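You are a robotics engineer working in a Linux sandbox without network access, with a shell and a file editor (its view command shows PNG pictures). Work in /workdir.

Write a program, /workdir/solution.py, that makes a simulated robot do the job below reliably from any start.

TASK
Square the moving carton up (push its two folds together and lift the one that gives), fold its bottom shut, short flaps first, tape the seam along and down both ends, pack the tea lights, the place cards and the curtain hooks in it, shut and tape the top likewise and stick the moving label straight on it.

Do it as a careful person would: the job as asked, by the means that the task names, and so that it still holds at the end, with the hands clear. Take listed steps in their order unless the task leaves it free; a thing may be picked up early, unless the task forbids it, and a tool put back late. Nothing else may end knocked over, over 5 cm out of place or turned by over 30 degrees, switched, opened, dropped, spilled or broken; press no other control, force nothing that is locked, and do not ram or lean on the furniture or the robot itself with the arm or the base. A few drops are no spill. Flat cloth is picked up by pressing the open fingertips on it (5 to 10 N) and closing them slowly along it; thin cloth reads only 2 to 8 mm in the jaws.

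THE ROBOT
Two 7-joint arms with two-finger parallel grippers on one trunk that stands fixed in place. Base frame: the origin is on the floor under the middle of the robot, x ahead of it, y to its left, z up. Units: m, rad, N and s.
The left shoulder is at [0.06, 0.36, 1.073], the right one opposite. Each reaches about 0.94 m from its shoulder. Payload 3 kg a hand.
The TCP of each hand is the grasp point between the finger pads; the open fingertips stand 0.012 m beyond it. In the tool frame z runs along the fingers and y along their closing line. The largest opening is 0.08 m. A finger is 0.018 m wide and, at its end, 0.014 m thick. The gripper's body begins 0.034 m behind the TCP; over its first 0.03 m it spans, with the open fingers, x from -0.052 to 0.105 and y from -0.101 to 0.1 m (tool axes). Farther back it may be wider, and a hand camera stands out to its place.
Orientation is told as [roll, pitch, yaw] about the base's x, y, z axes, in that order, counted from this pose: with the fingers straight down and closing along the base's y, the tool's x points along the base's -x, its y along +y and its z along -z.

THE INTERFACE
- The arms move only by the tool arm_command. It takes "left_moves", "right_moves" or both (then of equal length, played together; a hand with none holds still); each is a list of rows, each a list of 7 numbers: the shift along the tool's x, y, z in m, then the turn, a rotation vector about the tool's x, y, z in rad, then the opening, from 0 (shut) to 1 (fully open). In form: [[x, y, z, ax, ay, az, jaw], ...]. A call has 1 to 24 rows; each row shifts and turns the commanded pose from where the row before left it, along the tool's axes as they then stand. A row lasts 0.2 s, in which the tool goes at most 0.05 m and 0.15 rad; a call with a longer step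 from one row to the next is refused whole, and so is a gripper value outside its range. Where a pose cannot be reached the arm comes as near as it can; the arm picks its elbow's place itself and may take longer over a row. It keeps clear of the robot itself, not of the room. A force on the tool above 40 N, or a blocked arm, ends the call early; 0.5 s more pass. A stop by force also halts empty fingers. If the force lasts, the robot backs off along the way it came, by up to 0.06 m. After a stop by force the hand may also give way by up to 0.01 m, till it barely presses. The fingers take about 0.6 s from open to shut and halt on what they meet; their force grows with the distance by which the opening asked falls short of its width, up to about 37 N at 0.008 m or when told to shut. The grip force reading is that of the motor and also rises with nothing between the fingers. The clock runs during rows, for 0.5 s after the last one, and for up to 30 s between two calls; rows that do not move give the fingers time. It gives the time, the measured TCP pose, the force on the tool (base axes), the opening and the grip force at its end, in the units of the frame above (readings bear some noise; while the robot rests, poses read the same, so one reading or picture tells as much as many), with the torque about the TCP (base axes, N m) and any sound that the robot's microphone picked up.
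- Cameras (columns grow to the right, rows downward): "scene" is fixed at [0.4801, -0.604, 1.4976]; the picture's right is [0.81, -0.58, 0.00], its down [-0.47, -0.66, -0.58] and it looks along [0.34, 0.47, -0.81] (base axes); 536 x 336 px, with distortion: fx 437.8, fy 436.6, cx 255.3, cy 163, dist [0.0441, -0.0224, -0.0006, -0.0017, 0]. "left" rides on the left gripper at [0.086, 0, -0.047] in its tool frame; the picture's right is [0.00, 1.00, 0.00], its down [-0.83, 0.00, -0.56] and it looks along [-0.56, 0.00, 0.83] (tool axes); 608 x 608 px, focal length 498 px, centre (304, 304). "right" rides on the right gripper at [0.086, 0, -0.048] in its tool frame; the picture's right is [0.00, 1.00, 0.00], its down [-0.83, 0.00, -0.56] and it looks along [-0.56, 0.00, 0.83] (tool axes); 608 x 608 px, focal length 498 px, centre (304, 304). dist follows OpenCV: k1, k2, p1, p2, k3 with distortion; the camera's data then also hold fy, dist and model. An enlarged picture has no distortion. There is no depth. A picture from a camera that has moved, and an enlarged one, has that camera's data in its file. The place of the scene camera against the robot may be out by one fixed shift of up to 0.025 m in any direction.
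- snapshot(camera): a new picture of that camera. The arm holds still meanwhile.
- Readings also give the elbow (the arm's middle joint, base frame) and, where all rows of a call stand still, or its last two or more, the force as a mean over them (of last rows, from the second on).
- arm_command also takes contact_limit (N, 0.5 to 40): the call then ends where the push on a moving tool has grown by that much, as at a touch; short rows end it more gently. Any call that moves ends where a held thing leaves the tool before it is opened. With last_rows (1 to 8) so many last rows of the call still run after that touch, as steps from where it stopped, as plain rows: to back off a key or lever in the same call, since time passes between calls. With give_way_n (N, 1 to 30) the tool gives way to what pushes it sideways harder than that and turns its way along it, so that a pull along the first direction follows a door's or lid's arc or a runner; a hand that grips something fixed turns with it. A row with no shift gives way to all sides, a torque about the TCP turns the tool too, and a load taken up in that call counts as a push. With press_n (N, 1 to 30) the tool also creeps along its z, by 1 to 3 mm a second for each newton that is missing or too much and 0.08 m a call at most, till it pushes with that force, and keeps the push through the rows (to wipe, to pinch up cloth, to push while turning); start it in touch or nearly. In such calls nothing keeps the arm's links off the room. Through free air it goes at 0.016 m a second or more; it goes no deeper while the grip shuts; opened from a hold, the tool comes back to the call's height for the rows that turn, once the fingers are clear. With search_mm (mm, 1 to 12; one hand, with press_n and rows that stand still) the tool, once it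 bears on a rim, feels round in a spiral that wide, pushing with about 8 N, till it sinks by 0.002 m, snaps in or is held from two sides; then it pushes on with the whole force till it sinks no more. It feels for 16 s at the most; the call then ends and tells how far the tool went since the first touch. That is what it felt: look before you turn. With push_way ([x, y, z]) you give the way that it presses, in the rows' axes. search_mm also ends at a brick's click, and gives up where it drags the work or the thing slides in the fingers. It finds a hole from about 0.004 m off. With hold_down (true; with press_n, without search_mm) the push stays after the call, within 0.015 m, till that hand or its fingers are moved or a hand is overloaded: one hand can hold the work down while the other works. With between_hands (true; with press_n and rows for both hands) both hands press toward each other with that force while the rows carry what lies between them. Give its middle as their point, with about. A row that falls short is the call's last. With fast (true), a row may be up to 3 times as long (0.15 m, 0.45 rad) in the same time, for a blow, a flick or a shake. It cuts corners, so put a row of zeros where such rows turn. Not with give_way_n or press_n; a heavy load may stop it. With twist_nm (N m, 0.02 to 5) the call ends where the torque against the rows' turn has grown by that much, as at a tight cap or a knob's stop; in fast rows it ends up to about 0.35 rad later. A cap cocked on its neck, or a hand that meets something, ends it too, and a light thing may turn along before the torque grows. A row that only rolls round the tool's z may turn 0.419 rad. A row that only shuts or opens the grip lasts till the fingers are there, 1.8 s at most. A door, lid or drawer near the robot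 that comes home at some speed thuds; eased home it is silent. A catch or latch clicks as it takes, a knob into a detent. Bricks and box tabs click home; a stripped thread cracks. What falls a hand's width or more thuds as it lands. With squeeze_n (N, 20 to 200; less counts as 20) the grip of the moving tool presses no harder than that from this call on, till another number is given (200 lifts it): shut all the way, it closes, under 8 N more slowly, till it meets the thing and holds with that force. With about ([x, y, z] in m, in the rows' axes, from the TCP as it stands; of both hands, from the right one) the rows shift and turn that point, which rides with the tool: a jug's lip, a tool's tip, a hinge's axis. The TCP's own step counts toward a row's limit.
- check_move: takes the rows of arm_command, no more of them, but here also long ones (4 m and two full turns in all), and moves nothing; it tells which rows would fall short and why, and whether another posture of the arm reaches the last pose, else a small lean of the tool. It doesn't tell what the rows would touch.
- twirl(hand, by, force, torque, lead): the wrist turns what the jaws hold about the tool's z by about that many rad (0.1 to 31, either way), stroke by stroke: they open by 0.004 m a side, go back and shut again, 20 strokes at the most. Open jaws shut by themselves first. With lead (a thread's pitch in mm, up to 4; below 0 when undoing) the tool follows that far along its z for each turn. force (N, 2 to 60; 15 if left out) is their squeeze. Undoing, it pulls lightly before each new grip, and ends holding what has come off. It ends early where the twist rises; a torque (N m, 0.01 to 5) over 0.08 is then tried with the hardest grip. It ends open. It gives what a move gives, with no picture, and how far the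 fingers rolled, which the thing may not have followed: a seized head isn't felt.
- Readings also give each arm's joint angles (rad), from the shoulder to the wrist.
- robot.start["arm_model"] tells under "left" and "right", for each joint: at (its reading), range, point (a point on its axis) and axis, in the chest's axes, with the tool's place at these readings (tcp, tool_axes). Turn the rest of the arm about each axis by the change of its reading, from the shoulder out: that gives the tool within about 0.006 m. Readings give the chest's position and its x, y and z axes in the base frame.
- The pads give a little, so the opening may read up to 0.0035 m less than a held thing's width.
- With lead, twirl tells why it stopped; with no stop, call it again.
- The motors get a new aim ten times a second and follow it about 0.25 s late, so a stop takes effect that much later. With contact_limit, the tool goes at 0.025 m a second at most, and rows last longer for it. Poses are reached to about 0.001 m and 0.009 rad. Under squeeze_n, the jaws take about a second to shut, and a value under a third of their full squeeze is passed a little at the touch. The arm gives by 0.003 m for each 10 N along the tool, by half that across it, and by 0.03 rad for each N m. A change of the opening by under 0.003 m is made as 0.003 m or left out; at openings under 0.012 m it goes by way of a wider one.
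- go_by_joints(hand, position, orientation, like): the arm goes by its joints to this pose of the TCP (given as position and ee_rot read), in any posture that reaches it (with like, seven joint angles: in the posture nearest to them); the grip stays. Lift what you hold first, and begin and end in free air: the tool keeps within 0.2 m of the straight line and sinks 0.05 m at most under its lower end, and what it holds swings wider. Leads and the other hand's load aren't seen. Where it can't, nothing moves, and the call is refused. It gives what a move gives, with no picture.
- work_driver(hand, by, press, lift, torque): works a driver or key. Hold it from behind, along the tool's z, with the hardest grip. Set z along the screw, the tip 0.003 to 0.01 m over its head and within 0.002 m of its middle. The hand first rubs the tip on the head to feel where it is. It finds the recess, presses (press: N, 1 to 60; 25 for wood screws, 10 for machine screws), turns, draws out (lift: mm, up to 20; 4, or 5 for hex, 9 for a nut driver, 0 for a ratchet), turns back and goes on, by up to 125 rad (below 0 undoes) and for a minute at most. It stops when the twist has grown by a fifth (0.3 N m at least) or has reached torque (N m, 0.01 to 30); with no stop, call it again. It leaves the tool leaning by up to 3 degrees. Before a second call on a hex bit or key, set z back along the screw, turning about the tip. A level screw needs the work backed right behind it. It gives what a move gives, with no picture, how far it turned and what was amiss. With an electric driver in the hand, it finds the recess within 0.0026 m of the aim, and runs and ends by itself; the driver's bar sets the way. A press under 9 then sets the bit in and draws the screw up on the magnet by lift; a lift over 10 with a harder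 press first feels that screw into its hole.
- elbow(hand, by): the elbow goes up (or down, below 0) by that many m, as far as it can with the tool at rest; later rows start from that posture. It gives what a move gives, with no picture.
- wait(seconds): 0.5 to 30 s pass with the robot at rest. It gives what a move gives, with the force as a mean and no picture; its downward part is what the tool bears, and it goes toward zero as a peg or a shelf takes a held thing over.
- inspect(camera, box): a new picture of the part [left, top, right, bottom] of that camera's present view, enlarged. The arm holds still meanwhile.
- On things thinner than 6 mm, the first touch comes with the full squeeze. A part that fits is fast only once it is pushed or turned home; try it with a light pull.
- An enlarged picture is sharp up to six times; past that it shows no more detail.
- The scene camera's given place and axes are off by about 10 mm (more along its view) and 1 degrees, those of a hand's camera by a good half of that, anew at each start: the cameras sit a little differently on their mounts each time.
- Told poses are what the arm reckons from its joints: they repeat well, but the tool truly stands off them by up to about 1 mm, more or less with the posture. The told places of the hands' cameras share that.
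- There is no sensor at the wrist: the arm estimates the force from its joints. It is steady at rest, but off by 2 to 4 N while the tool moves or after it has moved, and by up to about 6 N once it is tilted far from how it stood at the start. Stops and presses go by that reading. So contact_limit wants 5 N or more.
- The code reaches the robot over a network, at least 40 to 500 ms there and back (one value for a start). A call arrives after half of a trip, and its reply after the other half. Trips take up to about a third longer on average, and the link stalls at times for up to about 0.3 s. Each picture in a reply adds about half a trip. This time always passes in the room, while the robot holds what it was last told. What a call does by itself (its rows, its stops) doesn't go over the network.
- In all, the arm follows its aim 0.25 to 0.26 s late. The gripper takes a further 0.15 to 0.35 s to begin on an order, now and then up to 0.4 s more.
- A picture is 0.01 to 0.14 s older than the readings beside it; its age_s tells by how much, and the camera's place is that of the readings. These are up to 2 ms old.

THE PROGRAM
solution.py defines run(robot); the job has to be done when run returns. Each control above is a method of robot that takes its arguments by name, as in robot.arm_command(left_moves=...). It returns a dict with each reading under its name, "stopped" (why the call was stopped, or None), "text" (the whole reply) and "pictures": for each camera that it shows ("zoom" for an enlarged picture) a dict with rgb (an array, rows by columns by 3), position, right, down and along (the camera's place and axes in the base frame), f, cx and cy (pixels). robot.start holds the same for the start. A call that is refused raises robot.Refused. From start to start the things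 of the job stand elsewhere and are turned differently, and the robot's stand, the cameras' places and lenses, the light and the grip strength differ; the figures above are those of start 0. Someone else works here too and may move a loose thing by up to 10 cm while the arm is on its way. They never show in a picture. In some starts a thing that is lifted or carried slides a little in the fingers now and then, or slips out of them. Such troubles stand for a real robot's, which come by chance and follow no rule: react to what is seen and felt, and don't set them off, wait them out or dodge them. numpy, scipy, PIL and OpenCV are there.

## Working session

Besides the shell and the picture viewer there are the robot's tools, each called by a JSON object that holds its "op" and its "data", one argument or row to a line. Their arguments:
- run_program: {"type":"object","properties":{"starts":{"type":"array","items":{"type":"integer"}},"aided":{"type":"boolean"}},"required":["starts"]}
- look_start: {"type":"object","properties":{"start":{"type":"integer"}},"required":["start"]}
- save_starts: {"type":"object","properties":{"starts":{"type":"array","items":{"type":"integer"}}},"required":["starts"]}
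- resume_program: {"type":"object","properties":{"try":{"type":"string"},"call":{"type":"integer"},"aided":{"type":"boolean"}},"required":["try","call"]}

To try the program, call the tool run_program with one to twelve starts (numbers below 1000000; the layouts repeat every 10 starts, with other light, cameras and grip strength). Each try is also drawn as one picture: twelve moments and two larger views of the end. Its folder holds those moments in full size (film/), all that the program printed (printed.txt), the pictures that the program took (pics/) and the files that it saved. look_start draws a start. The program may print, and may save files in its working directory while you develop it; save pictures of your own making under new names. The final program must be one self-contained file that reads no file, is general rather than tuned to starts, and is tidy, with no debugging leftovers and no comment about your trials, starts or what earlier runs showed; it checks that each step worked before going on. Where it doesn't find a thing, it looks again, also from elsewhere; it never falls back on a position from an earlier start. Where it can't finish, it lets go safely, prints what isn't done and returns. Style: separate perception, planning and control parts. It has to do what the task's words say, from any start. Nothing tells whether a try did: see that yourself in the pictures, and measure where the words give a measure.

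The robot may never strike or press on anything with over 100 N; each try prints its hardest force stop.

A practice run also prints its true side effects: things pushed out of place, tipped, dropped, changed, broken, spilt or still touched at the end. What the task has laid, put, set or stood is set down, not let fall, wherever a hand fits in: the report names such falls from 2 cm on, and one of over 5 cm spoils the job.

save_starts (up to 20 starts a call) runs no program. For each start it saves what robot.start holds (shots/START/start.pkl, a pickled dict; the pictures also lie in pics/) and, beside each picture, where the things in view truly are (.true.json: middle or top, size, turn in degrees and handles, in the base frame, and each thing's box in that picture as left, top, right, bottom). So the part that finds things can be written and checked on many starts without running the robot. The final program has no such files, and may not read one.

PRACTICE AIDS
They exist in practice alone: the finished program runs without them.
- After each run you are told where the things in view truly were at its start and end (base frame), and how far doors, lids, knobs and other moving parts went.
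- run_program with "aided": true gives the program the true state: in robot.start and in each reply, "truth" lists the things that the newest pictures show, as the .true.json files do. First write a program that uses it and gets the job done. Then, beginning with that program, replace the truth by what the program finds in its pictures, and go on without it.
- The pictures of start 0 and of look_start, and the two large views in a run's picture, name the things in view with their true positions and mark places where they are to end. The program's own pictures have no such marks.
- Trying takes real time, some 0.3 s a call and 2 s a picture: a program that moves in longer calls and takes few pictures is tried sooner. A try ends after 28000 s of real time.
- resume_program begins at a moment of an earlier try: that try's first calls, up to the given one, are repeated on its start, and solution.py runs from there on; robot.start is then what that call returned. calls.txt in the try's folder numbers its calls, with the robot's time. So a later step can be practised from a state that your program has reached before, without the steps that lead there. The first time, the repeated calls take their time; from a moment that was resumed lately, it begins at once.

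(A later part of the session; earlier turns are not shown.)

```bash
cd /workdir && sed -n 1830,2260p solution.py
```

```text
    def unclasp(self, roll):
        arms, work, second = self.arms, self.work, roll > 90
        arms.together([wall_grip(work, roll, 0, TIGHT, second)], speed=0.005, hold=2)
        arms.together([wall_grip(work, roll, 0, 0.02, second)], speed=0.01)
        arms.together([wall_grip(work, roll, 0.18, 0.04, second)])

    def keep_at_work(self, slack):
        """If the carton stands off the working place, slide it there: by its right flap while that stands up."""
        for slides_left in (3, 2, 1, 0):
            if self.stands_at_work(slack):
                return
            ensure(slides_left, 'the carton does not stay at the working place')
            if self.carton.upper[RIGHT] < 20:
                self.slide_by_flap()
            else:
                roll = 180 if any(self.carton.lower) else 0
                self.clasp(roll, 0.002)
                self.unclasp(roll)
            self.see_carton()

    # -- flaps

    def crease(self, flap):
        approach, arc = crease_path(self.carton, flap)
        self.arms.move(right=approach, jaws={'right': 0.0})
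        self.arms.move(right=arc, speed=0.008)
        self.arms.wait(SETTING_TIME)
        self.arms.move(right=raised(arc[-1], 0.15), speed=0.025)
        ensure(self.see_carton({flap: 59}).upper[flap] > 45, 'it stands up again')

    def tuck_short_flaps(self):
        """Hold the short flaps down and catch them under the left long flap."""
        self.keep_at_work(0.025)
        arms, face = self.arms, self.carton.face
        arms.move(right=[short_flap_hold(face, 0.15), short_flap_hold(face, 0.06)], jaws={'right': 1.0})
        arms.move(right=short_flap_hold(face), speed=0.008, hold=2)
        self.glance({NEAR: 90, FAR: 90})
        face = self.carton.face
        approach = beside_long_flap(face, 'left')
        push = [long_flap_push(face, 'left', angle) for angle in span(self.carton.upper[LEFT] - 10, 75, 5)]
        arms.move(left=approach, jaws={'left': 0.0})
        arms.move(left=push, speed=0.008)
        arms.wait(SETTING_TIME)
        arms.move(left=[long_flap_push(face, 'left', angle) for angle in (45, 20)] + approach[::-1], speed=0.02)
        arms.move(right=[fingertips(face, 0, -0.015, 0.03, -27), fingertips(face, 0, -0.025, 0.15, -27)], speed=0.02)
        ensure(self.see_carton({NEAR: 86, FAR: 86, LEFT: 38}).upper[LEFT] > 25, 'the long flap stands up again')

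    def fold_long_flaps(self):
        """Press the left long flap flat, which holds the carton, and push the right one over."""
        self.keep_at_work(0.02)
        arms, face, (left, right) = self.arms, self.carton.face, self.carton.upper[LEFT:]
        above = [raised(long_flap_press(face, left, 0.03), 0.08), long_flap_press(face, left, 0.015)]
        press = [long_flap_press(face, angle) for angle in span(left, 90, 5)]
        arms.move(left=above, jaws={'left': 0.6})
        arms.move(left=press + [long_flap_press(face, 90, -0.0025)], speed=0.006, hold=2)
        face = face @ shift(-0.02)
        approach = beside_long_flap(face, 'right')
        arms.move(right=approach, jaws={'right': 0.0})
        arms.move(right=[long_flap_push(face, 'right', angle) for angle in span(right - 10, 88, 5)], speed=0.008)
        arms.wait(SETTING_TIME)
        arms.move(right=[long_flap_push(face, 'right', angle) for angle in (60, 45, 25)] + approach[::-1], speed=0.02)
        arms.move(left=press[::-2] + above[::-1], speed=0.015)
        ensure(min(self.see_carton({LEFT: 50, RIGHT: 50}).upper[LEFT:]) > 40, 'they stand up again')

    # -- the tape gun

    def see_gun(self):
        """Look at the gun from close by, after searching the table if it is not where it was."""
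        def close_up():
            gun = self.scene.gun
            along = wrap(heading(gun @ rz(90)), 180)
            self.arms.swing('right', viewpoint(apply(gun, GUN_MIDDLE), along, 58, 0.36))
            return find_gun(self.look('right'), gun, 0.12, 30)[0]

        self.arms.grip('right', 0.8)
        try:
            self.scene.gun = close_up()
        except (NotSeen, OutOfReach):
            views = []
            for target, azimuth, pitch, distance in GUN_SEARCH:
                self.arms.swing('right', viewpoint(target, azimuth - 4 * self.failures, pitch, distance))
                views += self.look('right')
            self.scene.gun = find_stray_gun(views, self.carton_boxes())
            with suppress(OutOfReach):
                self.scene.gun = close_up()

    def take_gun(self, grip):
        arms, pose = self.arms, self.scene.gun @ grip
        arms.move(right=[*turning_way('right', arms.aim['right'], raised(pose, 0.22)), raised(pose, 0.05)])
        arms.lower(right=pose)
        self.take('right', 'tape gun', 0.019, 0.025)
        self.gun_grip, self.weakness = grip, weakness(arms.grip_force('right'))
        if self.gun_home is None:
            self.gun_home = self.scene.gun
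        arms.move(right=raised(pose, 0.02), speed=0.005)

    def open_spot(self):
        return shift(self.scene.table_edge + 0.22, self.work[1, 3] - 0.3, GUN_HEIGHT)

    def take_gun_somehow(self, grips):
        """Take the gun with the first of some grips that has room; if none has, drag the gun into the open first."""
        def usable():
            return [grip for grip in grips if can_take_gun(self.scene.gun, grip, self.carton_boxes())]

        if not usable():
            press, change = plan_gun_drag(self.scene.gun, self.open_spot(), self.carton_boxes())
            self.drag(press, change, 0.5, 15)
            self.scene.gun = change @ self.scene.gun
            self.see_gun()
        ensure(usable(), 'the hand cannot get at the gun')
        self.take_gun(usable()[0])

    def tip_gun_over(self):
        """Lean the gun, which stands on edge, over and let it slide off the fingers onto its side."""
        arms, way = self.arms, plan_tipping(self.scene.gun, self.carton_boxes())
        arms.swing('right', way[0] @ shift(z=-0.15))
        arms.move(right=way[0] @ shift(z=-0.04), jaws={'right': 1.0})
        arms.lower(right=way[0])
        ensure(0.04 < arms.grip('right', 0.0) < 0.06, 'the fingers missed the roll of tape')
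        arms.move(right=way, speed=0.008, turn_speed=3)
        arms.grip('right', 1.0)
        arms.move(right=way[-1] @ shift(z=-0.04), speed=0.004)
        arms.move(right=way[-1] @ shift(z=-0.15))
        self.see_gun()
        ensure(not on_edge(self.scene.gun), 'the gun still stands on edge')

    def turn_gun_over(self):
        """Lift the gun by its tail, so that it swings between the fingers, and lay it down the other way up."""
        arms = self.arms
        self.take_gun_somehow(TAIL_GRIPS)
        arms.move(right=raised(self.taken['right'], HANGING), speed=0.015)
        self.scene.gun = self.open_spot() @ rz(-45)
        swing, descent = laying_over(self.scene.gun, self.gun_grip)
        self.taken['right'] = descent[-1]
        arms.move(right=[*turning_way('right', arms.aim['right'], swing[0]), *swing], speed=0.02, turn_speed=5)
        arms.move(right=descent, speed=0.01, hold=1)
        self.let_go('right')
        arms.move(right=raised(descent[-1], 0.2))
        self.see_gun()
        ensure(not upside_down(self.scene.gun), 'the gun still lies upside down')

    def lay_gun(self, goal, slack=0.02):
        """Lay the gun down at a place, from the hand or from where it lies."""
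        def lies_within(limit):
            self.see_gun()
            distance, angle = apart(self.scene.gun @ GUN_GRIP, goal @ GUN_GRIP)
            return distance < limit and angle < 10

        if 'right' not in self.taken:
            if lies_within(slack):
                return
            if on_edge(self.scene.gun):
                self.tip_gun_over()
            if upside_down(self.scene.gun):
                self.turn_gun_over()
            self.take_gun_somehow([grip for grip in GUN_GRIPS if can_take_gun(goal, grip)])
            if self.carton:
                self.arms.move(right=raised(self.taken['right'], 0.25), speed=0.025, slack=0.02)
        self.scene.gun = goal
        self.set_down('right', goal @ self.gun_grip)
        ensure(lies_within(0.02), 'it does not lie in its place')

    def gun(self, x, height, slant, twist=0.0, creep=0.0):
        """The right hand's pose for a station of the gun."""
        return gun_at(self.carton.face, x, height, slant) @ shift(y=-creep) @ self.gun_grip @ rz(twist)

    def check_gun_grip(self):
        """Look from the left at how the gun sits in the right hand, and allow for it."""
        arms = self.arms
        arms.grip('left', 1.0)
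        arms.swing('left', viewpoint(apply(self.carton.face, (0.08, 0, 0.11)), -42, 29, 0.42))
        self.gun_grip = inv(find_held_gun(self.look('left'), arms.pose('right'), GUN_GRIP)) @ arms.pose('right')
        self.taken['right'] = self.scene.gun @ self.gun_grip
        distance, angle = apart(self.gun_grip, GUN_GRIP)
        ensure(distance < 0.015 and angle < 10, 'the gun has slid too far in the fingers')

    def lift_gun(self):
        """Raise the gun till its roller is well over the carton, even if it hangs askew in the jaws."""
        hand = self.arms.aim['right']
        height = place(inv(self.carton.face) @ hand @ inv(self.gun_grip))[2]
        self.arms.move(right=raised(hand, max(0.09 - height, 0)), speed=0.015, slack=0.02)

    def withdraw_gun(self):
        """Bring the gun out to the right and well over the table, the arm in its usual posture."""
        arms = self.arms
        arms.move(right=shift(y=-0.2) @ self.gun(0.08, 0.09, 40), speed=0.03, slack=0.02)
        arms.swing('right', raised(arms.aim['right'], 0.02))

    # -- taping

    def draw_gun(self, stations):
        """Roll the gun through some stations and tell what was heard."""
        path = [self.gun(*station) for station in stations]
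        self.arms.move(right=path, speed=0.004, turn_speed=3, hold=1, slack=None)
        return self.arms.listen()

    def start_tape(self):
        """While the left hand holds the long flaps shut, roll the tape up the far end and onto the seam."""
        arms, face = self.arms, self.carton.face
        first = min(*self.carton.upper[LEFT:], 42)
        arms.move(left=[shift(y=0.08) @ long_flap_hold(face, first, 0.07)[0], long_flap_hold(face, first, 0.05),
                        long_flap_hold(face, first, 0.012)])
        shutting = [long_flap_hold(face, angle) for angle in span(first, 90, 8)]
        arms.move(left=[*shutting, long_flap_hold(face, 90, -0.008)], speed=0.005, hold=2)
        arms.move(right=[self.gun(*station) for station in TAPE_APPROACH], speed=0.02)
        arms.listen()
        touch = self.draw_gun(TAPE_TOUCH)
        # With the roller held by the wall, the hand takes out a droop, lest the gun's tail catch on the camera.
        self.gun_grip = between(self.gun_grip, frame(place(self.gun_grip), GUN_GRIP[:3, :3]), self.weakness)
        start, wall, edge = map(self.draw_gun, far_strokes(self.weakness))
        ensure(pry(arms.gap('right')) < 23, 'the roller is caught behind the edge')
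        arms.move(left=[long_flap_hold(face, 90, 0.05), shift(y=0.1) @ long_flap_hold(face, 90, 0.12)[0]], speed=0.03)
        return all('rip' in heard for heard in (touch + start, wall, edge)) and 'snap' not in edge

    def finish_tape(self):
        """While the left hand holds the carton, roll the tape along the seam and down the near end, and part it."""
        arms, face = self.arms, self.carton.face
        arms.move(left=[shift(y=0.08) @ side_hold(face, 0.1), side_hold(face, 0.02)], jaws={'left': 1.0})
        arms.move(left=side_hold(face, -0.009), speed=0.005, hold=2)
        *seam, edge = map(self.draw_gun, seam_strokes(self.weakness))
        ensure(pry(arms.gap('right')) < 6, 'the gun hangs askew in the jaws')
        wall = self.draw_gun(near_stroke(self.weakness))
        arms.move(right=[self.gun(*station) for station in TAPE_PARTING], speed=0.012, hold=2)
        ensure('snap' in wall + arms.listen(), 'the tape did not part')
        arms.move(left=[side_hold(face, 0.03), shift(y=0.08) @ side_hold(face, 0.1)])
        return all('rip' in heard for heard in (*seam, wall)) and not any('snap' in heard for heard in (*seam, edge))

    def tape(self):
        """Tape is heard to rip off the roll wherever it sticks, and to snap where the strip ends."""
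        arms = self.arms
        self.see_gun()
        gun = self.scene.gun
        handy = apart(gun, self.gun_aside)[1] < 45 and can_take_gun(gun, GUN_GRIP, self.carton.boxes())
        if not (handy and self.stands_at_work(0.025)):
            self.lay_gun(self.gun_aside)
            self.keep_at_work(0.02)
            self.see_gun()
        self.take_gun(GUN_GRIP)
        arms.move(right=raised(arms.aim['right'], 0.18), speed=0.025)
        arms.move(right=[shift(y=-0.15) @ self.gun(0.08, 0.12, 40), self.gun(END + 0.012, 0.08, 75),
                         self.gun(END + 0.012, 0.08, UPRIGHT)], speed=0.03, turn_speed=6, hold=1)
        self.check_gun_grip()
        self.glance({})
        started = self.start_tape()
        with suppress(NotSeen):
            self.glance(SHUT)
        finished = self.finish_tape()
        self.carton = self.carton.folded(SHUT)
        self.withdraw_gun()
        ensure(started and finished, 'the strip did not stick all the way')
        self.glance({})
        self.at_work(lambda views: find(views, 'tape', self.carton.top, 0.012, 2), ['left'])

    # -- turning over

    def roll_twice(self):
        """Two quarter turns between both hands; the carton rests on its end in between."""
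        arms, work = self.arms, self.work
        self.clasp(0, 0.012)
        first_turn = [wall_grip(work, roll, 0.012, TIGHT) for roll in span(10, 90, 10)]
        arms.together([*first_turn, wall_grip(work, 90, 0, TIGHT)], speed=0.01, turn_speed=6, hold=2)
        arms.together([wall_grip(work, 90, 0, 0.012)], speed=0.01)
        arms.together([wall_grip(work, 90, 0, 0.012, True)])
        arms.together([wall_grip(work, 90, 0, TIGHT, True)], speed=0.005, hold=2)
        arms.require_squeeze(7)
        second_turn = [wall_grip(work, roll, 0.012, TIGHT, True) for roll in span(90, 180, 10)]
        arms.together(second_turn, speed=0.01, turn_speed=6)
        self.carton = Carton(work @ shift(z=CLOSED), self.carton.corner, lower=self.carton.upper)
        self.unclasp(180)

    def turn_over(self):
        if not any(self.see_carton().lower):
            self.roll_twice()
            self.see_carton()

    # -- packing

    def splay(self):
        """Bend the long flaps outward, so that the hand fits into the carton."""
        self.bring_near('tea lights')
        arms, face = self.arms, self.see_carton().face
        arms.together([splay_grip(face, *spot) for spot in ((0.1, 0.16), (0.055, 0.11), (0.055, 0.06))],
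                      jaws=dict.fromkeys(HANDS, 0.0))
        outward = (0.08, 0.06), (0.10, 0.056), (0.115, 0.048), (0.128, 0.036)
        arms.together([splay_grip(face, *spot) for spot in outward], speed=0.01, hold=2)
        arms.together([splay_grip(face, 0.10, 0.06), splay_grip(face, 0.10, 0.16)], speed=0.02)
        ensure(max(self.see_carton(SPLAYED).upper[LEFT:]) < -15, 'they spring back')

    def see_packs(self, wanted):
        """Find the wanted pack again, and the others as far as they show."""
        packs, board, others = self.scene.packs, self.scene.board, [feeder_box(self.scene.label), *self.carton.boxes()]

        def near_their_places(views):
            for name in packs.keys() - {wanted}:
                with suppress(NotSeen):
                    packs[name] = find_pack(views, name, packs[name], 0.12, 90, others)
            return require_footing(find_pack(views, wanted, packs[wanted], 0.12, 90, others), board)

        middle = apply(board.pose, (-0.09, 0, 0))
        try:
            packs[wanted] = self.seek(near_their_places, middle, ['left'])
        except NotSeen:
            middle = (middle + place(self.work)) / 2
            packs[wanted] = self.seek(lambda views: find_stray_pack(views, wanted, middle, board, others), middle)

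    def pick(self, name, hand, pose):
        """Take a pack, after a look from close above, and make sure that it sits in the grip as planned."""
        arms, seen = self.arms, self.scene.packs[name]
        if hand == 'right':
            arms.swing('left', ASIDE)
        else:
            arms.swing('right', vantage('right', place(self.work) + 0.14 * Z, *LOOKOUTS[0]))
        arms.swing(hand, raised(pose, 0.22))
        arms.move(**{hand: raised(pose, 0.085)}, jaws={hand: 1.0}, hold=1)
        pack = self.scene.packs[name] = find_pack(self.look(hand, scale=0.4), name, seen, 0.06, 45, ())
        ensure(apart(pack.pose, seen.pose)[0] < 0.012, f'the {name} have been moved')
        pose, width = pack.pose @ inv(seen.pose) @ pose, pack.size[1]
        arms.move(**{hand: (raised(pose, 0.04), (width + 0.02) / OPENING)}, speed=0.015)
        arms.lower(**{hand: pose})
        self.take(hand, name, width - 0.004, width + 0.003 + 0.02 * abs(pose[2, 1]))
        held = find_gripped_pack(self.look(hand, scale=0.25), name, pack)
        ensure(abs(apply(inv(pack.pose), place(held))[0]) < 0.012, f'the {name} are off the middle of the grip')

    def bring_near(self, name):
        """See to it that the right hand can take a pack from beside the spread flaps, and tell that grasp."""
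        for relays_left in (2, 1, 0):
            self.see_packs(name)
            others, flaps = self.scene.obstacles(without=name), self.carton.folded(SPLAYED).boxes()
            grasp = plan_grasp(STOWING_GRASPS, self.scene.packs[name], others + flaps)
            if grasp:
                return grasp
            room = 0.003 - 0.002 * self.failures
            grasp = plan_grasp(ALL_GRASPS, self.scene.packs[name], others + self.carton.boxes(), room)
            ensure(grasp and relays_left, f'the hands cannot get at the {name}')
            self.pick(name, *grasp)
            hand, pack = grasp[0], self.scene.packs[name]
            goal = plan_relay(hand, pack, self.taken[hand], self.scene.board, others[1:] + flaps)
            self.arms.move(**{hand: raised(self.taken[hand], 0.11)}, speed=0.025)
            self.set_down(hand, goal.pose @ inv(pack.pose) @ self.taken[hand])
            self.scene.packs[name] = goal

    def stow(self, name, under):
        arms, size = self.arms, self.scene.packs[name].size
        path = stow_path(self.carton, size, under)
        above = raised(self.taken['right'], path[0][2, 3] - self.taken['right'][2, 3])
        arms.move(right=[above, *turning_way('right', above, path[0])], speed=0.03, turn_speed=6)
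        arms.move(right=path[1:], speed=0.01, turn_speed=4.5, hold=1)
        self.let_go('right', 0.009)
        arms.move(right=[path[-1] @ shift(z=-0.018), *path[-3::-1]], speed=0.015, turn_speed=6)

    def lies_inside(self, name, under):
        """Whether the pack shows in the carton, at its near end or on the pile in its middle."""
        size = self.scene.packs[name].size
        spot = shift(-0.065 if under is None else 0, 0, PLY / 2 - SHORT_HINGE + (under or 0) + size[2] / 2)
        guess = Box(self.carton.pose @ spot @ rz(90), size)
        with suppress(NotSeen):
            return bool(self.at_work(lambda views: find_pack(views, name, guess, 0.07, 90, self.carton.boxes())))
        return False

    def pack(self, name):
        """The first pack goes to the near end; the others are piled up in the middle, where the hand fits."""
        under = sum(size[2] - 0.002 for size in list(self.packed.values())[1:]) if self.packed else None
        if not (self.failures and self.lies_inside(name, under)):
            self.pick(name, *self.bring_near(name))
            self.stow(name, under)
            self.see_carton()
            ensure(self.lies_inside(name, under), 'they do not show in the carton')
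        self.packed[name] = self.scene.packs.pop(name).size

    # -- labelling

    def peel_label(self):
        arms = self.arms
        lookout = viewpoint(place(self.scene.label), -20 - 10 * self.failures, 46, 0.3)
        arms.move(left=lookout, jaws={'left': 1.0}, hold=1)
        self.scene.label = find(self.look('left', scale=0.7), 'label', self.scene.label, 0.1, 25)
        end = self.scene.label @ shift(-LABEL_SIZE[0] / 2)
        arms.move(left=[label_grip(end, -0.025, 0.1), label_grip(end, -0.025, 0)], jaws={'left': 0.35})
        arms.move(left=label_grip(end, 0.011, 0), speed=0.01)
        arms.move(left=(label_grip(end, 0.011, 0.006), 0.0), speed=0.002)
        self.take('left', 'label', 0.0001, 0.012)
        self.has_label = True
        arms.move(left=label_grip(end, 0.068, 0.115, 48), speed=0.005)
        arms.move(left=label_grip(end, 0.0, 0.2), speed=0.025)

    def lay_label(self, surface):
        """Lay the label's free end down, pin it with the right hand and let the other end go."""
        arms = self.arms
        arms.move(left=[label_grip(surface, 0.006, 0.14), label_grip(surface, 0.006, 0.095)], speed=0.025, hold=2)
        arms.swing('right', label_dab(surface @ shift(y=-0.2), 0.05, 0.1))
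        arms.move(left=[label_grip(surface, *spot) for spot in LABEL_LAYING], speed=0.005, hold=2)
        arms.move(right=[label_dab(surface, 0.05, 0.05), label_dab(surface, 0.03, 0.01)],
                  jaws={'right': 0.4}, speed=0.03)
        arms.move(right=label_dab(surface, 0.03, -0.004), speed=0.004, hold=2)
        del self.taken['left']
        self.has_label = False
        arms.move(left=[(label_grip(surface, -0.037, 0.026), 0.1), (label_grip(surface, -0.036, 0.03), 0.2)],
                  speed=0.005, hold=3)
        arms.move(left=label_grip(surface, -0.065, 0.03), speed=0.003)
        arms.move(left=[shift(y=0.15) @ label_grip(surface, -0.065, 0.04),
                        shift(y=0.22) @ label_grip(surface, -0.065, 0.14)], speed=0.03)
        arms.swing('left', ASIDE)

    def press_label(self, surface):
        arms = self.arms
        for x in (0.045, 0.015, -0.015, -0.045):
            arms.move(right=[raised(arms.aim['right'], 0.012), label_dab(surface, x, 0.008)], speed=0.015)
            arms.move(right=label_dab(surface, x, -0.004), speed=0.004, hold=1)
        arms.move(right=raised(arms.aim['right'], 0.15))

    def label(self):
        surface = self.see_carton().top @ LABEL_PLACE
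        if not self.has_label:
            self.peel_label()
        self.lay_label(surface)
        self.press_label(surface)
        stuck = self.at_work(lambda views: find(views, 'label', surface, 0.04, 20))
        if apart(stuck, surface)[1] > 5:
            print('The label is not quite straight.')


def run(robot):
    Job(robot).do()
```

```bash
cd /workdir && cp solution.py dev/final_122.py && python3 -c "import ast;ast.parse(open('solution.py').read())"
```

```text
(no output)
```

{"op": "run_program", "data": {
  "starts": [124,125,126,127,128,129,130,131]
}}

```text
start 124: the program ran to its end; ended at 1095 s after 417 calls; force stops 0; side effects: none; picture: runs/122_start124/film.png
truly, at the start (base frame, m): moving carton middle [0.797, -0.275, 0.742], turned -94.0 degrees; tea lights middle [0.705, -0.086, 0.77], turned -3.0 degrees; moving carton inside top [0.752, -0.272, 0.823], turned -94.0 degrees; place cards middle [0.674, 0.031, 0.764], turned -89.0 degrees; curtain hooks middle [0.759, 0.034, 0.766], turned -80.0 degrees; moving label middle [0.893, -0.003, 0.824], turned -85.0 degrees; moving carton back bottom flap middle [0.695, -0.428, 0.751], turned to 0.0 degrees (shut 90.0, open 0.0); moving carton right bottom flap middle [0.697, -0.459, 0.745], turned to -0.0 degrees (shut 90.0, open 0.0); moving carton front bottom flap middle [0.705, -0.269, 0.742], turned to 0.0 degrees (shut 90.0, open 0.0); moving carton left bottom flap middle [0.711, -0.239, 0.748], turned to 0.0 degrees (shut 90.0, open 0.0); moving carton back wall middle [0.786, -0.435, 0.751], turned to 178.0 degrees (shut 90.0, open 0.0); black felt board middle [0.812, -0.001, 0.744], turned -85.0 degrees; moving carton left wall middle [0.799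, -0.245, 0.748], turned to 2.0 degrees (shut 90.0, open 0.0); label feeder middle [0.919, -0.001, 0.786], turned -85.0 degrees; red t-shirt middle [0.858, 0.428, 0.772], its own corners (two of the hem, then the upper outer ends) [[0.779, 0.423, 0.741], [0.851, 0.432, 0.741], [0.907, 0.329, 0.741], [0.803, 0.505, 0.741]], the middle of its top edge [0.942, 0.405, 0.745], 20% lying open
truly, at the end (base frame, m): moving carton middle [0.686, -0.204, 0.792], turned -3.0 degrees; moving label middle [0.688, -0.246, 0.845], turned -93.0 degrees; moving carton back top flap middle [0.685, -0.327, 0.843], turned to 90.0 degrees (shut 90.0, open 0.0); moving carton left top flap middle [0.613, -0.28, 0.839], turned to 89.9 degrees (shut 90.0, open 0.0); moving carton front top flap middle [0.683, -0.245, 0.843], turned to 90.2 degrees (shut 90.0, open 0.0)
truly, parts that move: moving carton back bottom flap turns from 90 (shut) to 0 (open) degrees: 0 at the start, -5 to 90.3 on the way, 90 at the end; moving carton right bottom flap turns from 90 (shut) to 0 (open) degrees: -0 at the start, -0 to 97.9 on the way, 89.7 at the end; moving carton front bottom flap turns from 90 (shut) to 0 (open) degrees: 0 at the start, -0.9 to 90.3 on the way, 90 at the end; moving carton left bottom flap turns from 90 (shut) to 0 (open) degrees: 0 at the start, 0 to 98.5 on the way, 89.7 at the end; moving carton back wall turns from 90 (shut) to 0 (open) degrees: 178 at the start, 45 to 178 on the way, 92.4 at the end; moving carton left wall turns from 90 (shut) to 0 (open) degrees: 2 at the start, 2 to 135 on the way, 87.6 at the end; moving carton back top flap turns from 90 (shut) to 0 (open) degrees: 0 at the start, -59.8 to 90.3 on the way, 90 at the end; moving carton front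 top flap turns from 90 (shut) to 0 (open) degrees: 0 at the start, -58.5 to 90.3 on the way, 90.2 at the end
The carton is packed, taped and labelled.

start 125: the program ran to its end; ended at 1282 s after 505 calls; force stops 0; side effects: none; picture: runs/122_start125/film.png
truly, at the start (base frame, m): moving carton middle [0.721, -0.08, 0.742], turned -79.0 degrees; tea lights middle [0.681, 0.113, 0.77], turned -5.0 degrees; moving carton inside top [0.678, -0.089, 0.823], turned -79.0 degrees; place cards middle [0.655, 0.232, 0.764], turned -91.0 degrees; curtain hooks middle [0.74, 0.232, 0.766], turned -82.0 degrees; moving label middle [0.872, 0.188, 0.824], turned -87.0 degrees; moving carton back bottom flap middle [0.662, -0.255, 0.751], turned to 0.0 degrees (shut 90.0, open 0.0); moving carton back wall middle [0.752, -0.237, 0.751], turned to 178.0 degrees (shut 90.0, open 0.0); moving carton right bottom flap middle [0.671, -0.283, 0.745], turned to -0.0 degrees (shut 90.0, open 0.0); moving carton front bottom flap middle [0.632, -0.098, 0.742], turned to 0.0 degrees (shut 90.0, open 0.0); moving carton left bottom flap middle [0.63, -0.067, 0.748], turned to 0.0 degrees (shut 90.0, open 0.0); moving carton right wall middle [0.757, -0.267, 0.745], turned to 2.0 degrees (shut 90.0, open 0.0); moving carton left wall middle [0.716, -0.051, 0.748], turned to 2.0 degrees (shut 90.0, open 0.0); moving carton back top flap middle [0.841, -0.22, 0.751], turned to 0.0 degrees (shut 90.0, open 0.0); moving carton front top flap middle [0.811, -0.063, 0.742], turned to 0.0 degrees (shut 90.0, open 0.0); moving carton left top flap middle [0.801, -0.034, 0.748], turned to 0.0 degrees (shut 90.0, open 0.0)
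truly, at the end (base frame, m): moving carton middle [0.681, -0.144, 0.792], turned -3.0 degrees; moving label middle [0.682, -0.184, 0.845], turned -94.0 degrees; moving carton back top flap middle [0.675, -0.267, 0.843], turned to 90.0 degrees (shut 90.0, open 0.0); moving carton left top flap middle [0.606, -0.222, 0.839], turned to 89.9 degrees (shut 90.0, open 0.0); moving carton front top flap middle [0.679, -0.185, 0.843], turned to 90.2 degrees (shut 90.0, open 0.0)
truly, parts that move: moving carton back bottom flap turns from 90 (shut) to 0 (open) degrees: 0 at the start, -6.1 to 90.3 on the way, 90 at the end; moving carton back wall turns from 90 (shut) to 0 (open) degrees: 178 at the start, 45 to 178 on the way, 90.2 at the end; moving carton right bottom flap turns from 90 (shut) to 0 (open) degrees: -0 at the start, -0 to 97.2 on the way, 89.7 at the end; moving carton front bottom flap turns from 90 (shut) to 0 (open) degrees: 0 at the start, 0 to 90.3 on the way, 90 at the end; moving carton left bottom flap turns from 90 (shut) to 0 (open) degrees: 0 at the start, 0 to 97.9 on the way, 89.7 at the end; moving carton right wall turns from 90 (shut) to 0 (open) degrees: 2 at the start, 2 to 135 on the way, 89.8 at the end; moving carton left wall turns from 90 (shut) to 0 (open) degrees: 2 at the start, 2 to 135 on the way, 89.8 at the end; moving carton back top flap turns from 90 (shut) to 0 (open) degrees: 0 at the start, -59.9 to 90.3 on the way, 90 at the end
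Could not pack the curtain hooks: something is in the way of the hand
Could not pack the curtain hooks: the arm stopped: stopped in row 8 (right hand): the held thing left the tool; the commanded pose is now the measured one
Could not tape the top: the arm stopped: stopped in row 4 (right hand): the held thing left the tool; the commanded pose is now the measured one
The carton is packed, taped and labelled.

start 126: the program ran to its end; ended at 1168 s after 408 calls; force stops 0; side effects: none; picture: runs/122_start126/film.png
truly, at the start (base frame, m): moving carton middle [0.717, -0.151, 0.742], turned -67.0 degrees; tea lights middle [0.668, 0.057, 0.77], turned -5.0 degrees; moving carton inside top [0.676, -0.168, 0.823], turned -67.0 degrees; place cards middle [0.642, 0.176, 0.764], turned -91.0 degrees; curtain hooks middle [0.727, 0.175, 0.766], turned -82.0 degrees; moving label middle [0.859, 0.132, 0.824], turned -87.0 degrees; moving carton left bottom flap middle [0.625, -0.157, 0.748], turned to 0.0 degrees (shut 90.0, open 0.0); moving carton front bottom flap middle [0.633, -0.186, 0.742], turned to 0.0 degrees (shut 90.0, open 0.0); moving carton back bottom flap middle [0.694, -0.334, 0.751], turned to 0.0 degrees (shut 90.0, open 0.0); moving carton left wall middle [0.706, -0.123, 0.748], turned to 2.0 degrees (shut 90.0, open 0.0); moving carton right bottom flap middle [0.71, -0.36, 0.745], turned to -0.0 degrees (shut 90.0, open 0.0); moving carton back wall middle [0.779, -0.299, 0.751], turned to 178.0 degrees (shut 90.0, open 0.0); black felt board middle [0.779, 0.138, 0.744], turned -87.0 degrees; moving carton left top flap middle [0.787, -0.09, 0.748], turned to 0.0 degrees (shut 90.0, open 0.0); moving carton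 front top flap middle [0.802, -0.116, 0.742], turned to 0.0 degrees (shut 90.0, open 0.0); moving carton back top flap middle [0.863, -0.264, 0.751], turned to 0.0 degrees (shut 90.0, open 0.0)
truly, at the end (base frame, m): moving carton middle [0.659, -0.144, 0.792], turned 0.0 degrees; moving label middle [0.662, -0.185, 0.845], turned -90.0 degrees; moving carton back top flap middle [0.655, -0.267, 0.843], turned to 90.0 degrees (shut 90.0, open 0.0); moving carton left top flap middle [0.586, -0.228, 0.839], turned to 89.9 degrees (shut 90.0, open 0.0); moving carton front top flap middle [0.66, -0.185, 0.843], turned to 90.2 degrees (shut 90.0, open 0.0)
truly, parts that move: moving carton left bottom flap turns from 90 (shut) to 0 (open) degrees: 0 at the start, 0 to 97.3 on the way, 89.7 at the end; moving carton front bottom flap turns from 90 (shut) to 0 (open) degrees: 0 at the start, -0.2 to 90.3 on the way, 90 at the end; moving carton back bottom flap turns from 90 (shut) to 0 (open) degrees: 0 at the start, -5.8 to 90.3 on the way, 90 at the end; moving carton left wall turns from 90 (shut) to 0 (open) degrees: 2 at the start, 2 to 135 on the way, 91.9 at the end; moving carton right bottom flap turns from 90 (shut) to 0 (open) degrees: -0 at the start, -0 to 97.4 on the way, 89.7 at the end; moving carton back wall turns from 90 (shut) to 0 (open) degrees: 178 at the start, 45 to 178 on the way, 88.1 at the end; moving carton left top flap turns from 90 (shut) to 0 (open) degrees: 0 at the start, 0 to 97.3 on the way, 89.9 at the end; moving carton front top flap turns from 90 (shut) to 0 (open) degrees: 0 at the start, -58.4 to 90.3 on the way, 90.2 at the end
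Could not pack the curtain hooks: the right hand fell short by 0.007 m and 1 degrees
The carton is packed, taped and labelled.

start 127: the program ran to its end; ended at 1104 s after 409 calls; force stops 0; side effects: none; picture: runs/122_start127/film.png
truly, at the start (base frame, m): moving carton middle [0.733, -0.238, 0.742], turned -98.0 degrees; tea lights middle [0.66, -0.034, 0.77], turned -4.0 degrees; moving carton inside top [0.689, -0.232, 0.823], turned -98.0 degrees; place cards middle [0.632, 0.084, 0.764], turned -90.0 degrees; curtain hooks middle [0.718, 0.085, 0.766], turned -81.0 degrees; moving label middle [0.851, 0.044, 0.824], turned -86.0 degrees; black felt board middle [0.77, 0.049, 0.744], turned -86.0 degrees; label feeder middle [0.877, 0.046, 0.786], turned -86.0 degrees; moving carton back bottom flap middle [0.621, -0.383, 0.751], turned to 0.0 degrees (shut 90.0, open 0.0); moving carton front bottom flap middle [0.643, -0.225, 0.742], turned to 0.0 degrees (shut 90.0, open 0.0); moving carton left bottom flap middle [0.651, -0.196, 0.748], turned to 0.0 degrees (shut 90.0, open 0.0); moving carton right bottom flap middle [0.62, -0.414, 0.745], turned to -0.0 degrees (shut 90.0, open 0.0); moving carton back wall middle [0.711, -0.396, 0.751], turned to 178.0 degrees (shut 90.0, open 0.0); moving carton left wall middle [0.737, -0.208, 0.748], turned to 2.0 degrees (shut 90.0, open 0.0); moving carton right wall middle [0.707, -0.426, 0.745], turned to 2.0 degrees (shut 90.0, open 0.0)
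truly, at the end (base frame, m): moving carton middle [0.645, -0.182, 0.792], turned -3.0 degrees; moving label middle [0.642, -0.224, 0.845], turned -94.0 degrees; moving carton back top flap middle [0.632, -0.304, 0.843], turned to 90.0 degrees (shut 90.0, open 0.0); moving carton front top flap middle [0.643, -0.223, 0.843], turned to 90.2 degrees (shut 90.0, open 0.0); moving carton left top flap middle [0.566, -0.261, 0.839], turned to 89.9 degrees (shut 90.0, open 0.0)
truly, parts that move: moving carton back bottom flap turns from 90 (shut) to 0 (open) degrees: 0 at the start, -3.5 to 90.3 on the way, 90 at the end; moving carton front bottom flap turns from 90 (shut) to 0 (open) degrees: 0 at the start, -0.5 to 90.3 on the way, 90 at the end; moving carton left bottom flap turns from 90 (shut) to 0 (open) degrees: 0 at the start, 0 to 96.5 on the way, 89.7 at the end; moving carton right bottom flap turns from 90 (shut) to 0 (open) degrees: -0 at the start, -0 to 96.3 on the way, 89.7 at the end; moving carton back wall turns from 90 (shut) to 0 (open) degrees: 178 at the start, 45 to 178 on the way, 87.9 at the end; moving carton left wall turns from 90 (shut) to 0 (open) degrees: 2 at the start, 2 to 135 on the way, 92.1 at the end; moving carton right wall turns from 90 (shut) to 0 (open) degrees: 2 at the start, 2 to 135 on the way, 92.1 at the end; moving carton back top flap turns from 90 (shut) to 0 (open) degrees: 0 at the start, -59.8 to 90.3 on the way, 90 at the end
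The carton is packed, taped and labelled.

start 128: the program ran to its end; ended at 1077 s after 399 calls; force stops 0; side effects: none; picture: runs/122_start128/film.png
truly, at the start (base frame, m): moving carton middle [0.71, -0.219, 0.742], turned -95.0 degrees; tea lights middle [0.635, 0.021, 0.77], turned -7.0 degrees; moving carton inside top [0.666, -0.215, 0.823], turned -95.0 degrees; place cards middle [0.614, 0.14, 0.764], turned -93.0 degrees; curtain hooks middle [0.699, 0.136, 0.766], turned -84.0 degrees; moving label middle [0.83, 0.088, 0.824], turned -89.0 degrees; black felt board middle [0.749, 0.097, 0.744], turned -89.0 degrees; moving carton front bottom flap middle [0.619, -0.211, 0.742], turned to 0.0 degrees (shut 90.0, open 0.0); moving carton left bottom flap middle [0.626, -0.181, 0.748], turned to 0.0 degrees (shut 90.0, open 0.0); moving carton back bottom flap middle [0.606, -0.37, 0.751], turned to 0.0 degrees (shut 90.0, open 0.0); label feeder middle [0.856, 0.088, 0.786], turned -89.0 degrees; moving carton right bottom flap middle [0.607, -0.4, 0.745], turned to -0.0 degrees (shut 90.0, open 0.0); moving carton left wall middle [0.713, -0.188, 0.748], turned to 2.0 degrees (shut 90.0, open 0.0); moving carton back wall middle [0.697, -0.378, 0.751], turned to 178.0 degrees (shut 90.0, open 0.0); moving carton left top flap middle [0.8, -0.196, 0.748], turned to 0.0 degrees (shut 90.0, open 0.0); moving carton front top flap middle [0.801, -0.226, 0.742], turned to 0.0 degrees (shut 90.0, open 0.0)
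truly, at the end (base frame, m): moving carton middle [0.648, -0.146, 0.792], turned 3.0 degrees; moving label middle [0.654, -0.188, 0.845], turned -87.0 degrees; moving carton back top flap middle [0.649, -0.269, 0.843], turned to 90.0 degrees (shut 90.0, open 0.0); moving carton left top flap middle [0.579, -0.233, 0.839], turned to 89.9 degrees (shut 90.0, open 0.0); moving carton front top flap middle [0.65, -0.187, 0.843], turned to 90.2 degrees (shut 90.0, open 0.0)
truly, parts that move: moving carton front bottom flap turns from 90 (shut) to 0 (open) degrees: 0 at the start, -0.2 to 90.3 on the way, 90 at the end; moving carton left bottom flap turns from 90 (shut) to 0 (open) degrees: 0 at the start, 0 to 98.7 on the way, 89.7 at the end; moving carton back bottom flap turns from 90 (shut) to 0 (open) degrees: 0 at the start, -5.1 to 90.3 on the way, 90 at the end; moving carton right bottom flap turns from 90 (shut) to 0 (open) degrees: -0 at the start, -0 to 96.6 on the way, 89.7 at the end; moving carton left wall turns from 90 (shut) to 0 (open) degrees: 2 at the start, 2 to 135 on the way, 92 at the end; moving carton back wall turns from 90 (shut) to 0 (open) degrees: 178 at the start, 45 to 178 on the way, 88 at the end; moving carton left top flap turns from 90 (shut) to 0 (open) degrees: 0 at the start, 0 to 96.9 on the way, 89.9 at the end; moving carton front top flap turns from 90 (shut) to 0 (open) degrees: 0 at the start, -58.7 to 90.3 on the way, 90.2 at the end
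The carton is packed, taped and labelled.

start 129: the program ran to its end; ended at 1064 s after 407 calls; force stops 0; side effects: none; picture: runs/122_start129/film.png
truly, at the start (base frame, m): moving carton middle [0.725, -0.13, 0.742], turned -89.0 degrees; tea lights middle [0.657, 0.054, 0.77], turned -5.0 degrees; moving carton inside top [0.68, -0.131, 0.823], turned -89.0 degrees; place cards middle [0.631, 0.173, 0.764], turned -91.0 degrees; curtain hooks middle [0.716, 0.172, 0.766], turned -82.0 degrees; moving label middle [0.848, 0.129, 0.824], turned -87.0 degrees; moving carton back bottom flap middle [0.637, -0.292, 0.751], turned to 0.0 degrees (shut 90.0, open 0.0); moving carton back wall middle [0.728, -0.29, 0.751], turned to 178.0 degrees (shut 90.0, open 0.0); moving carton front bottom flap middle [0.633, -0.132, 0.742], turned to 0.0 degrees (shut 90.0, open 0.0); moving carton left bottom flap middle [0.637, -0.102, 0.748], turned to 0.0 degrees (shut 90.0, open 0.0); moving carton back top flap middle [0.819, -0.288, 0.751], turned to 0.0 degrees (shut 90.0, open 0.0); red tape gun middle [0.771, -0.477, 0.769], turned 13.0 degrees; moving carton left wall middle [0.724, -0.1, 0.748], turned to 2.0 degrees (shut 90.0, open 0.0); moving carton front top flap middle [0.816, -0.128, 0.742], turned to 0.0 degrees (shut 90.0, open 0.0); moving carton left top flap middle [0.812, -0.098, 0.748], turned to 0.0 degrees (shut 90.0, open 0.0); black felt board middle [0.768, 0.135, 0.744], turned -87.0 degrees
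truly, at the end (base frame, m): moving carton middle [0.653, -0.143, 0.792], turned -1.0 degrees; moving label middle [0.653, -0.184, 0.845], turned -91.0 degrees; moving carton back top flap middle [0.646, -0.265, 0.843], turned to 90.0 degrees (shut 90.0, open 0.0); moving carton left top flap middle [0.578, -0.225, 0.839], turned to 89.9 degrees (shut 90.0, open 0.0); moving carton front top flap middle [0.653, -0.183, 0.843], turned to 90.2 degrees (shut 90.0, open 0.0)
truly, parts that move: moving carton back bottom flap turns from 90 (shut) to 0 (open) degrees: 0 at the start, -3.5 to 90.3 on the way, 90 at the end; moving carton back wall turns from 90 (shut) to 0 (open) degrees: 178 at the start, 45 to 178 on the way, 88.1 at the end; moving carton front bottom flap turns from 90 (shut) to 0 (open) degrees: 0 at the start, -0.7 to 90.3 on the way, 90 at the end; moving carton left bottom flap turns from 90 (shut) to 0 (open) degrees: 0 at the start, 0 to 97.1 on the way, 89.7 at the end; moving carton back top flap turns from 90 (shut) to 0 (open) degrees: 0 at the start, -59.8 to 90.3 on the way, 90 at the end; moving carton left wall turns from 90 (shut) to 0 (open) degrees: 2 at the start, 2 to 135 on the way, 91.9 at the end; moving carton front top flap turns from 90 (shut) to 0 (open) degrees: 0 at the start, -58.1 to 90.3 on the way, 90.2 at the end; moving carton left top flap turns from 90 (shut) to 0 (open) degrees: 0 at the start, 0 to 96.4 on the way, 89.9 at the end
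The carton is packed, taped and labelled.

start 130: the program ran to its end; ended at 905 s after 437 calls; force stops 0; side effects: place cards on the floor; picture: runs/122_start130/film.png
truly, at the start (base frame, m): moving carton middle [0.738, -0.127, 0.742], turned -94.0 degrees; tea lights middle [0.657, 0.07, 0.77], turned -7.0 degrees; moving carton inside top [0.693, -0.124, 0.823], turned -94.0 degrees; place cards middle [0.636, 0.19, 0.764], turned -93.0 degrees; curtain hooks middle [0.721, 0.186, 0.766], turned -84.0 degrees; moving label middle [0.851, 0.138, 0.824], turned -89.0 degrees; moving carton back bottom flap middle [0.637, -0.28, 0.751], turned to 0.0 degrees (shut 90.0, open 0.0); moving carton front bottom flap middle [0.647, -0.121, 0.742], turned to 0.0 degrees (shut 90.0, open 0.0); moving carton left bottom flap middle [0.652, -0.091, 0.748], turned to 0.0 degrees (shut 90.0, open 0.0); moving carton right bottom flap middle [0.639, -0.311, 0.745], turned to -0.0 degrees (shut 90.0, open 0.0); moving carton back wall middle [0.728, -0.286, 0.751], turned to 178.0 degrees (shut 90.0, open 0.0); moving carton left wall middle [0.74, -0.096, 0.748], turned to 2.0 degrees (shut 90.0, open 0.0); black felt board middle [0.771, 0.147, 0.744], turned -89.0 degrees; moving carton back top flap middle [0.819, -0.292, 0.751], turned to 0.0 degrees (shut 90.0, open 0.0); moving carton left top flap middle [0.827, -0.102, 0.748], turned to 0.0 degrees (shut 90.0, open 0.0); moving carton front top flap middle [0.829, -0.132, 0.742], turned to 0.0 degrees (shut 90.0, open 0.0)
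truly, at the end (base frame, m): moving carton middle [0.668, -0.142, 0.792], turned -1.0 degrees; tea lights middle [0.596, -0.227, 0.768], turned -91.0 degrees; moving carton inside top [0.666, -0.224, 0.748], turned -1.0 degrees; curtain hooks middle [0.721, 0.186, 0.766], turned -84.0 degrees; moving label middle [0.851, 0.138, 0.824], turned -89.0 degrees; moving carton left top flap middle [0.552, -0.222, 0.88], turned to 0.0 degrees (shut 90.0, open 0.0); moving carton back top flap middle [0.659, -0.325, 0.879], turned to -28.0 degrees (shut 90.0, open 0.0); moving carton front top flap middle [0.668, -0.124, 0.879], turned to -26.5 degrees (shut 90.0, open 0.0); moving carton right top flap middle [0.776, -0.226, 0.88], turned to -1.1 degrees (shut 90.0, open 0.0); moving carton left wall middle [0.552, -0.222, 0.792], turned to 91.9 degrees (shut 90.0, open 0.0); moving carton back wall middle [0.66, -0.306, 0.792], turned to 88.1 degrees (shut 90.0, open 0.0); moving carton right wall middle [0.775, -0.226, 0.792], turned to 91.9 degrees (shut 90.0, open 0.0); moving carton left bottom flap middle [0.592, -0.224, 0.745], turned to 89.8 degrees (shut 90.0, open 0.0); moving carton back bottom flap middle [0.66, -0.265, 0.742], turned to 90.0 degrees (shut 90.0, open 0.0); moving carton front bottom flap middle [0.667, -0.183, 0.742], turned to 90.1 degrees (shut 90.0, open 0.0); moving carton right bottom flap middle [0.735, -0.224, 0.745], turned to 89.8 degrees (shut 90.0, open 0.0)
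truly, parts that move: moving carton back bottom flap turns from 90 (shut) to 0 (open) degrees: 0 at the start, -5.5 to 90.3 on the way, 90 at the end; moving carton front bottom flap turns from 90 (shut) to 0 (open) degrees: 0 at the start, -1.2 to 90.3 on the way, 90.1 at the end; moving carton left bottom flap turns from 90 (shut) to 0 (open) degrees: 0 at the start, 0 to 97.5 on the way, 89.8 at the end; moving carton right bottom flap turns from 90 (shut) to 0 (open) degrees: -0 at the start, -0 to 96.8 on the way, 89.8 at the end; moving carton back wall turns from 90 (shut) to 0 (open) degrees: 178 at the start, 45 to 178 on the way, 88.1 at the end; moving carton left wall turns from 90 (shut) to 0 (open) degrees: 2 at the start, 2 to 135 on the way, 91.9 at the end; moving carton back top flap turns from 90 (shut) to 0 (open) degrees: 0 at the start, -59.3 to 3.8 on the way, -28 at the end; moving carton left top flap turns from 90 (shut) to 0 (open) degrees: 0 at the start, 0 to 0 on the way, 0 at the end
Could not pack the place cards: the arm stopped: stopped in row 19 (right hand): the held thing left the tool; the commanded pose is now the measured one
Could not pack the place cards: the place cards cannot be seen
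Could not pack the place cards: the place cards cannot be seen
Could not pack the place cards: the place cards cannot be seen
Could not pack the place cards: the place cards cannot be seen
Could not pack the place cards: the place cards cannot be seen
Not done: pack the place cards; pack the curtain hooks; fold the far short top flap; fold the near short top flap; catch the short top flaps under a long one; fold the long top flaps; tape the top; put the tape gun back; stick the label on

start 131: the program ran to its end; ended at 1186 s after 404 calls; force stops 0; side effects: none; picture: runs/122_start131/film.png
truly, at the start (base frame, m): moving carton middle [0.736, -0.14, 0.742], turned -93.0 degrees; tea lights middle [0.671, 0.053, 0.77], turned -6.0 degrees; moving carton inside top [0.691, -0.138, 0.823], turned -93.0 degrees; place cards middle [0.647, 0.172, 0.764], turned -92.0 degrees; curtain hooks middle [0.732, 0.171, 0.766], turned -83.0 degrees; moving label middle [0.864, 0.126, 0.824], turned -88.0 degrees; moving carton back bottom flap middle [0.636, -0.295, 0.751], turned to 0.0 degrees (shut 90.0, open 0.0); black felt board middle [0.783, 0.133, 0.744], turned -88.0 degrees; moving carton right bottom flap middle [0.639, -0.325, 0.745], turned to -0.0 degrees (shut 90.0, open 0.0); moving carton front bottom flap middle [0.645, -0.135, 0.742], turned to 0.0 degrees (shut 90.0, open 0.0); label feeder middle [0.89, 0.127, 0.786], turned -88.0 degrees; moving carton left bottom flap middle [0.65, -0.105, 0.748], turned to 0.0 degrees (shut 90.0, open 0.0); moving carton back wall middle [0.727, -0.3, 0.751], turned to 178.0 degrees (shut 90.0, open 0.0); moving carton right wall middle [0.726, -0.33, 0.745], turned to 2.0 degrees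 (shut 90.0, open 0.0); moving carton left wall middle [0.738, -0.11, 0.748], turned to 2.0 degrees (shut 90.0, open 0.0); moving carton left top flap middle [0.825, -0.115, 0.748], turned to 0.0 degrees (shut 90.0, open 0.0)
truly, at the end (base frame, m): moving carton middle [0.664, -0.143, 0.792], turned 0.0 degrees; moving label middle [0.666, -0.184, 0.845], turned -90.0 degrees; moving carton back top flap middle [0.659, -0.265, 0.843], turned to 90.0 degrees (shut 90.0, open 0.0); moving carton left top flap middle [0.59, -0.226, 0.839], turned to 89.9 degrees (shut 90.0, open 0.0); moving carton front top flap middle [0.664, -0.183, 0.843], turned to 90.2 degrees (shut 90.0, open 0.0)
truly, parts that move: moving carton back bottom flap turns from 90 (shut) to 0 (open) degrees: 0 at the start, -4.1 to 90.3 on the way, 90 at the end; moving carton right bottom flap turns from 90 (shut) to 0 (open) degrees: -0 at the start, -0 to 97.4 on the way, 89.7 at the end; moving carton front bottom flap turns from 90 (shut) to 0 (open) degrees: 0 at the start, -0.1 to 90.3 on the way, 90 at the end; moving carton left bottom flap turns from 90 (shut) to 0 (open) degrees: 0 at the start, 0 to 98.1 on the way, 89.7 at the end; moving carton back wall turns from 90 (shut) to 0 (open) degrees: 178 at the start, 45 to 178 on the way, 88.1 at the end; moving carton right wall turns from 90 (shut) to 0 (open) degrees: 2 at the start, 2 to 135 on the way, 91.9 at the end; moving carton left wall turns from 90 (shut) to 0 (open) degrees: 2 at the start, 2 to 135 on the way, 91.9 at the end; moving carton left top flap turns from 90 (shut) to 0 (open) degrees: 0 at the start, 0 to 96.6 on the way, 89.9 at the end
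The carton is packed, taped and labelled.
```

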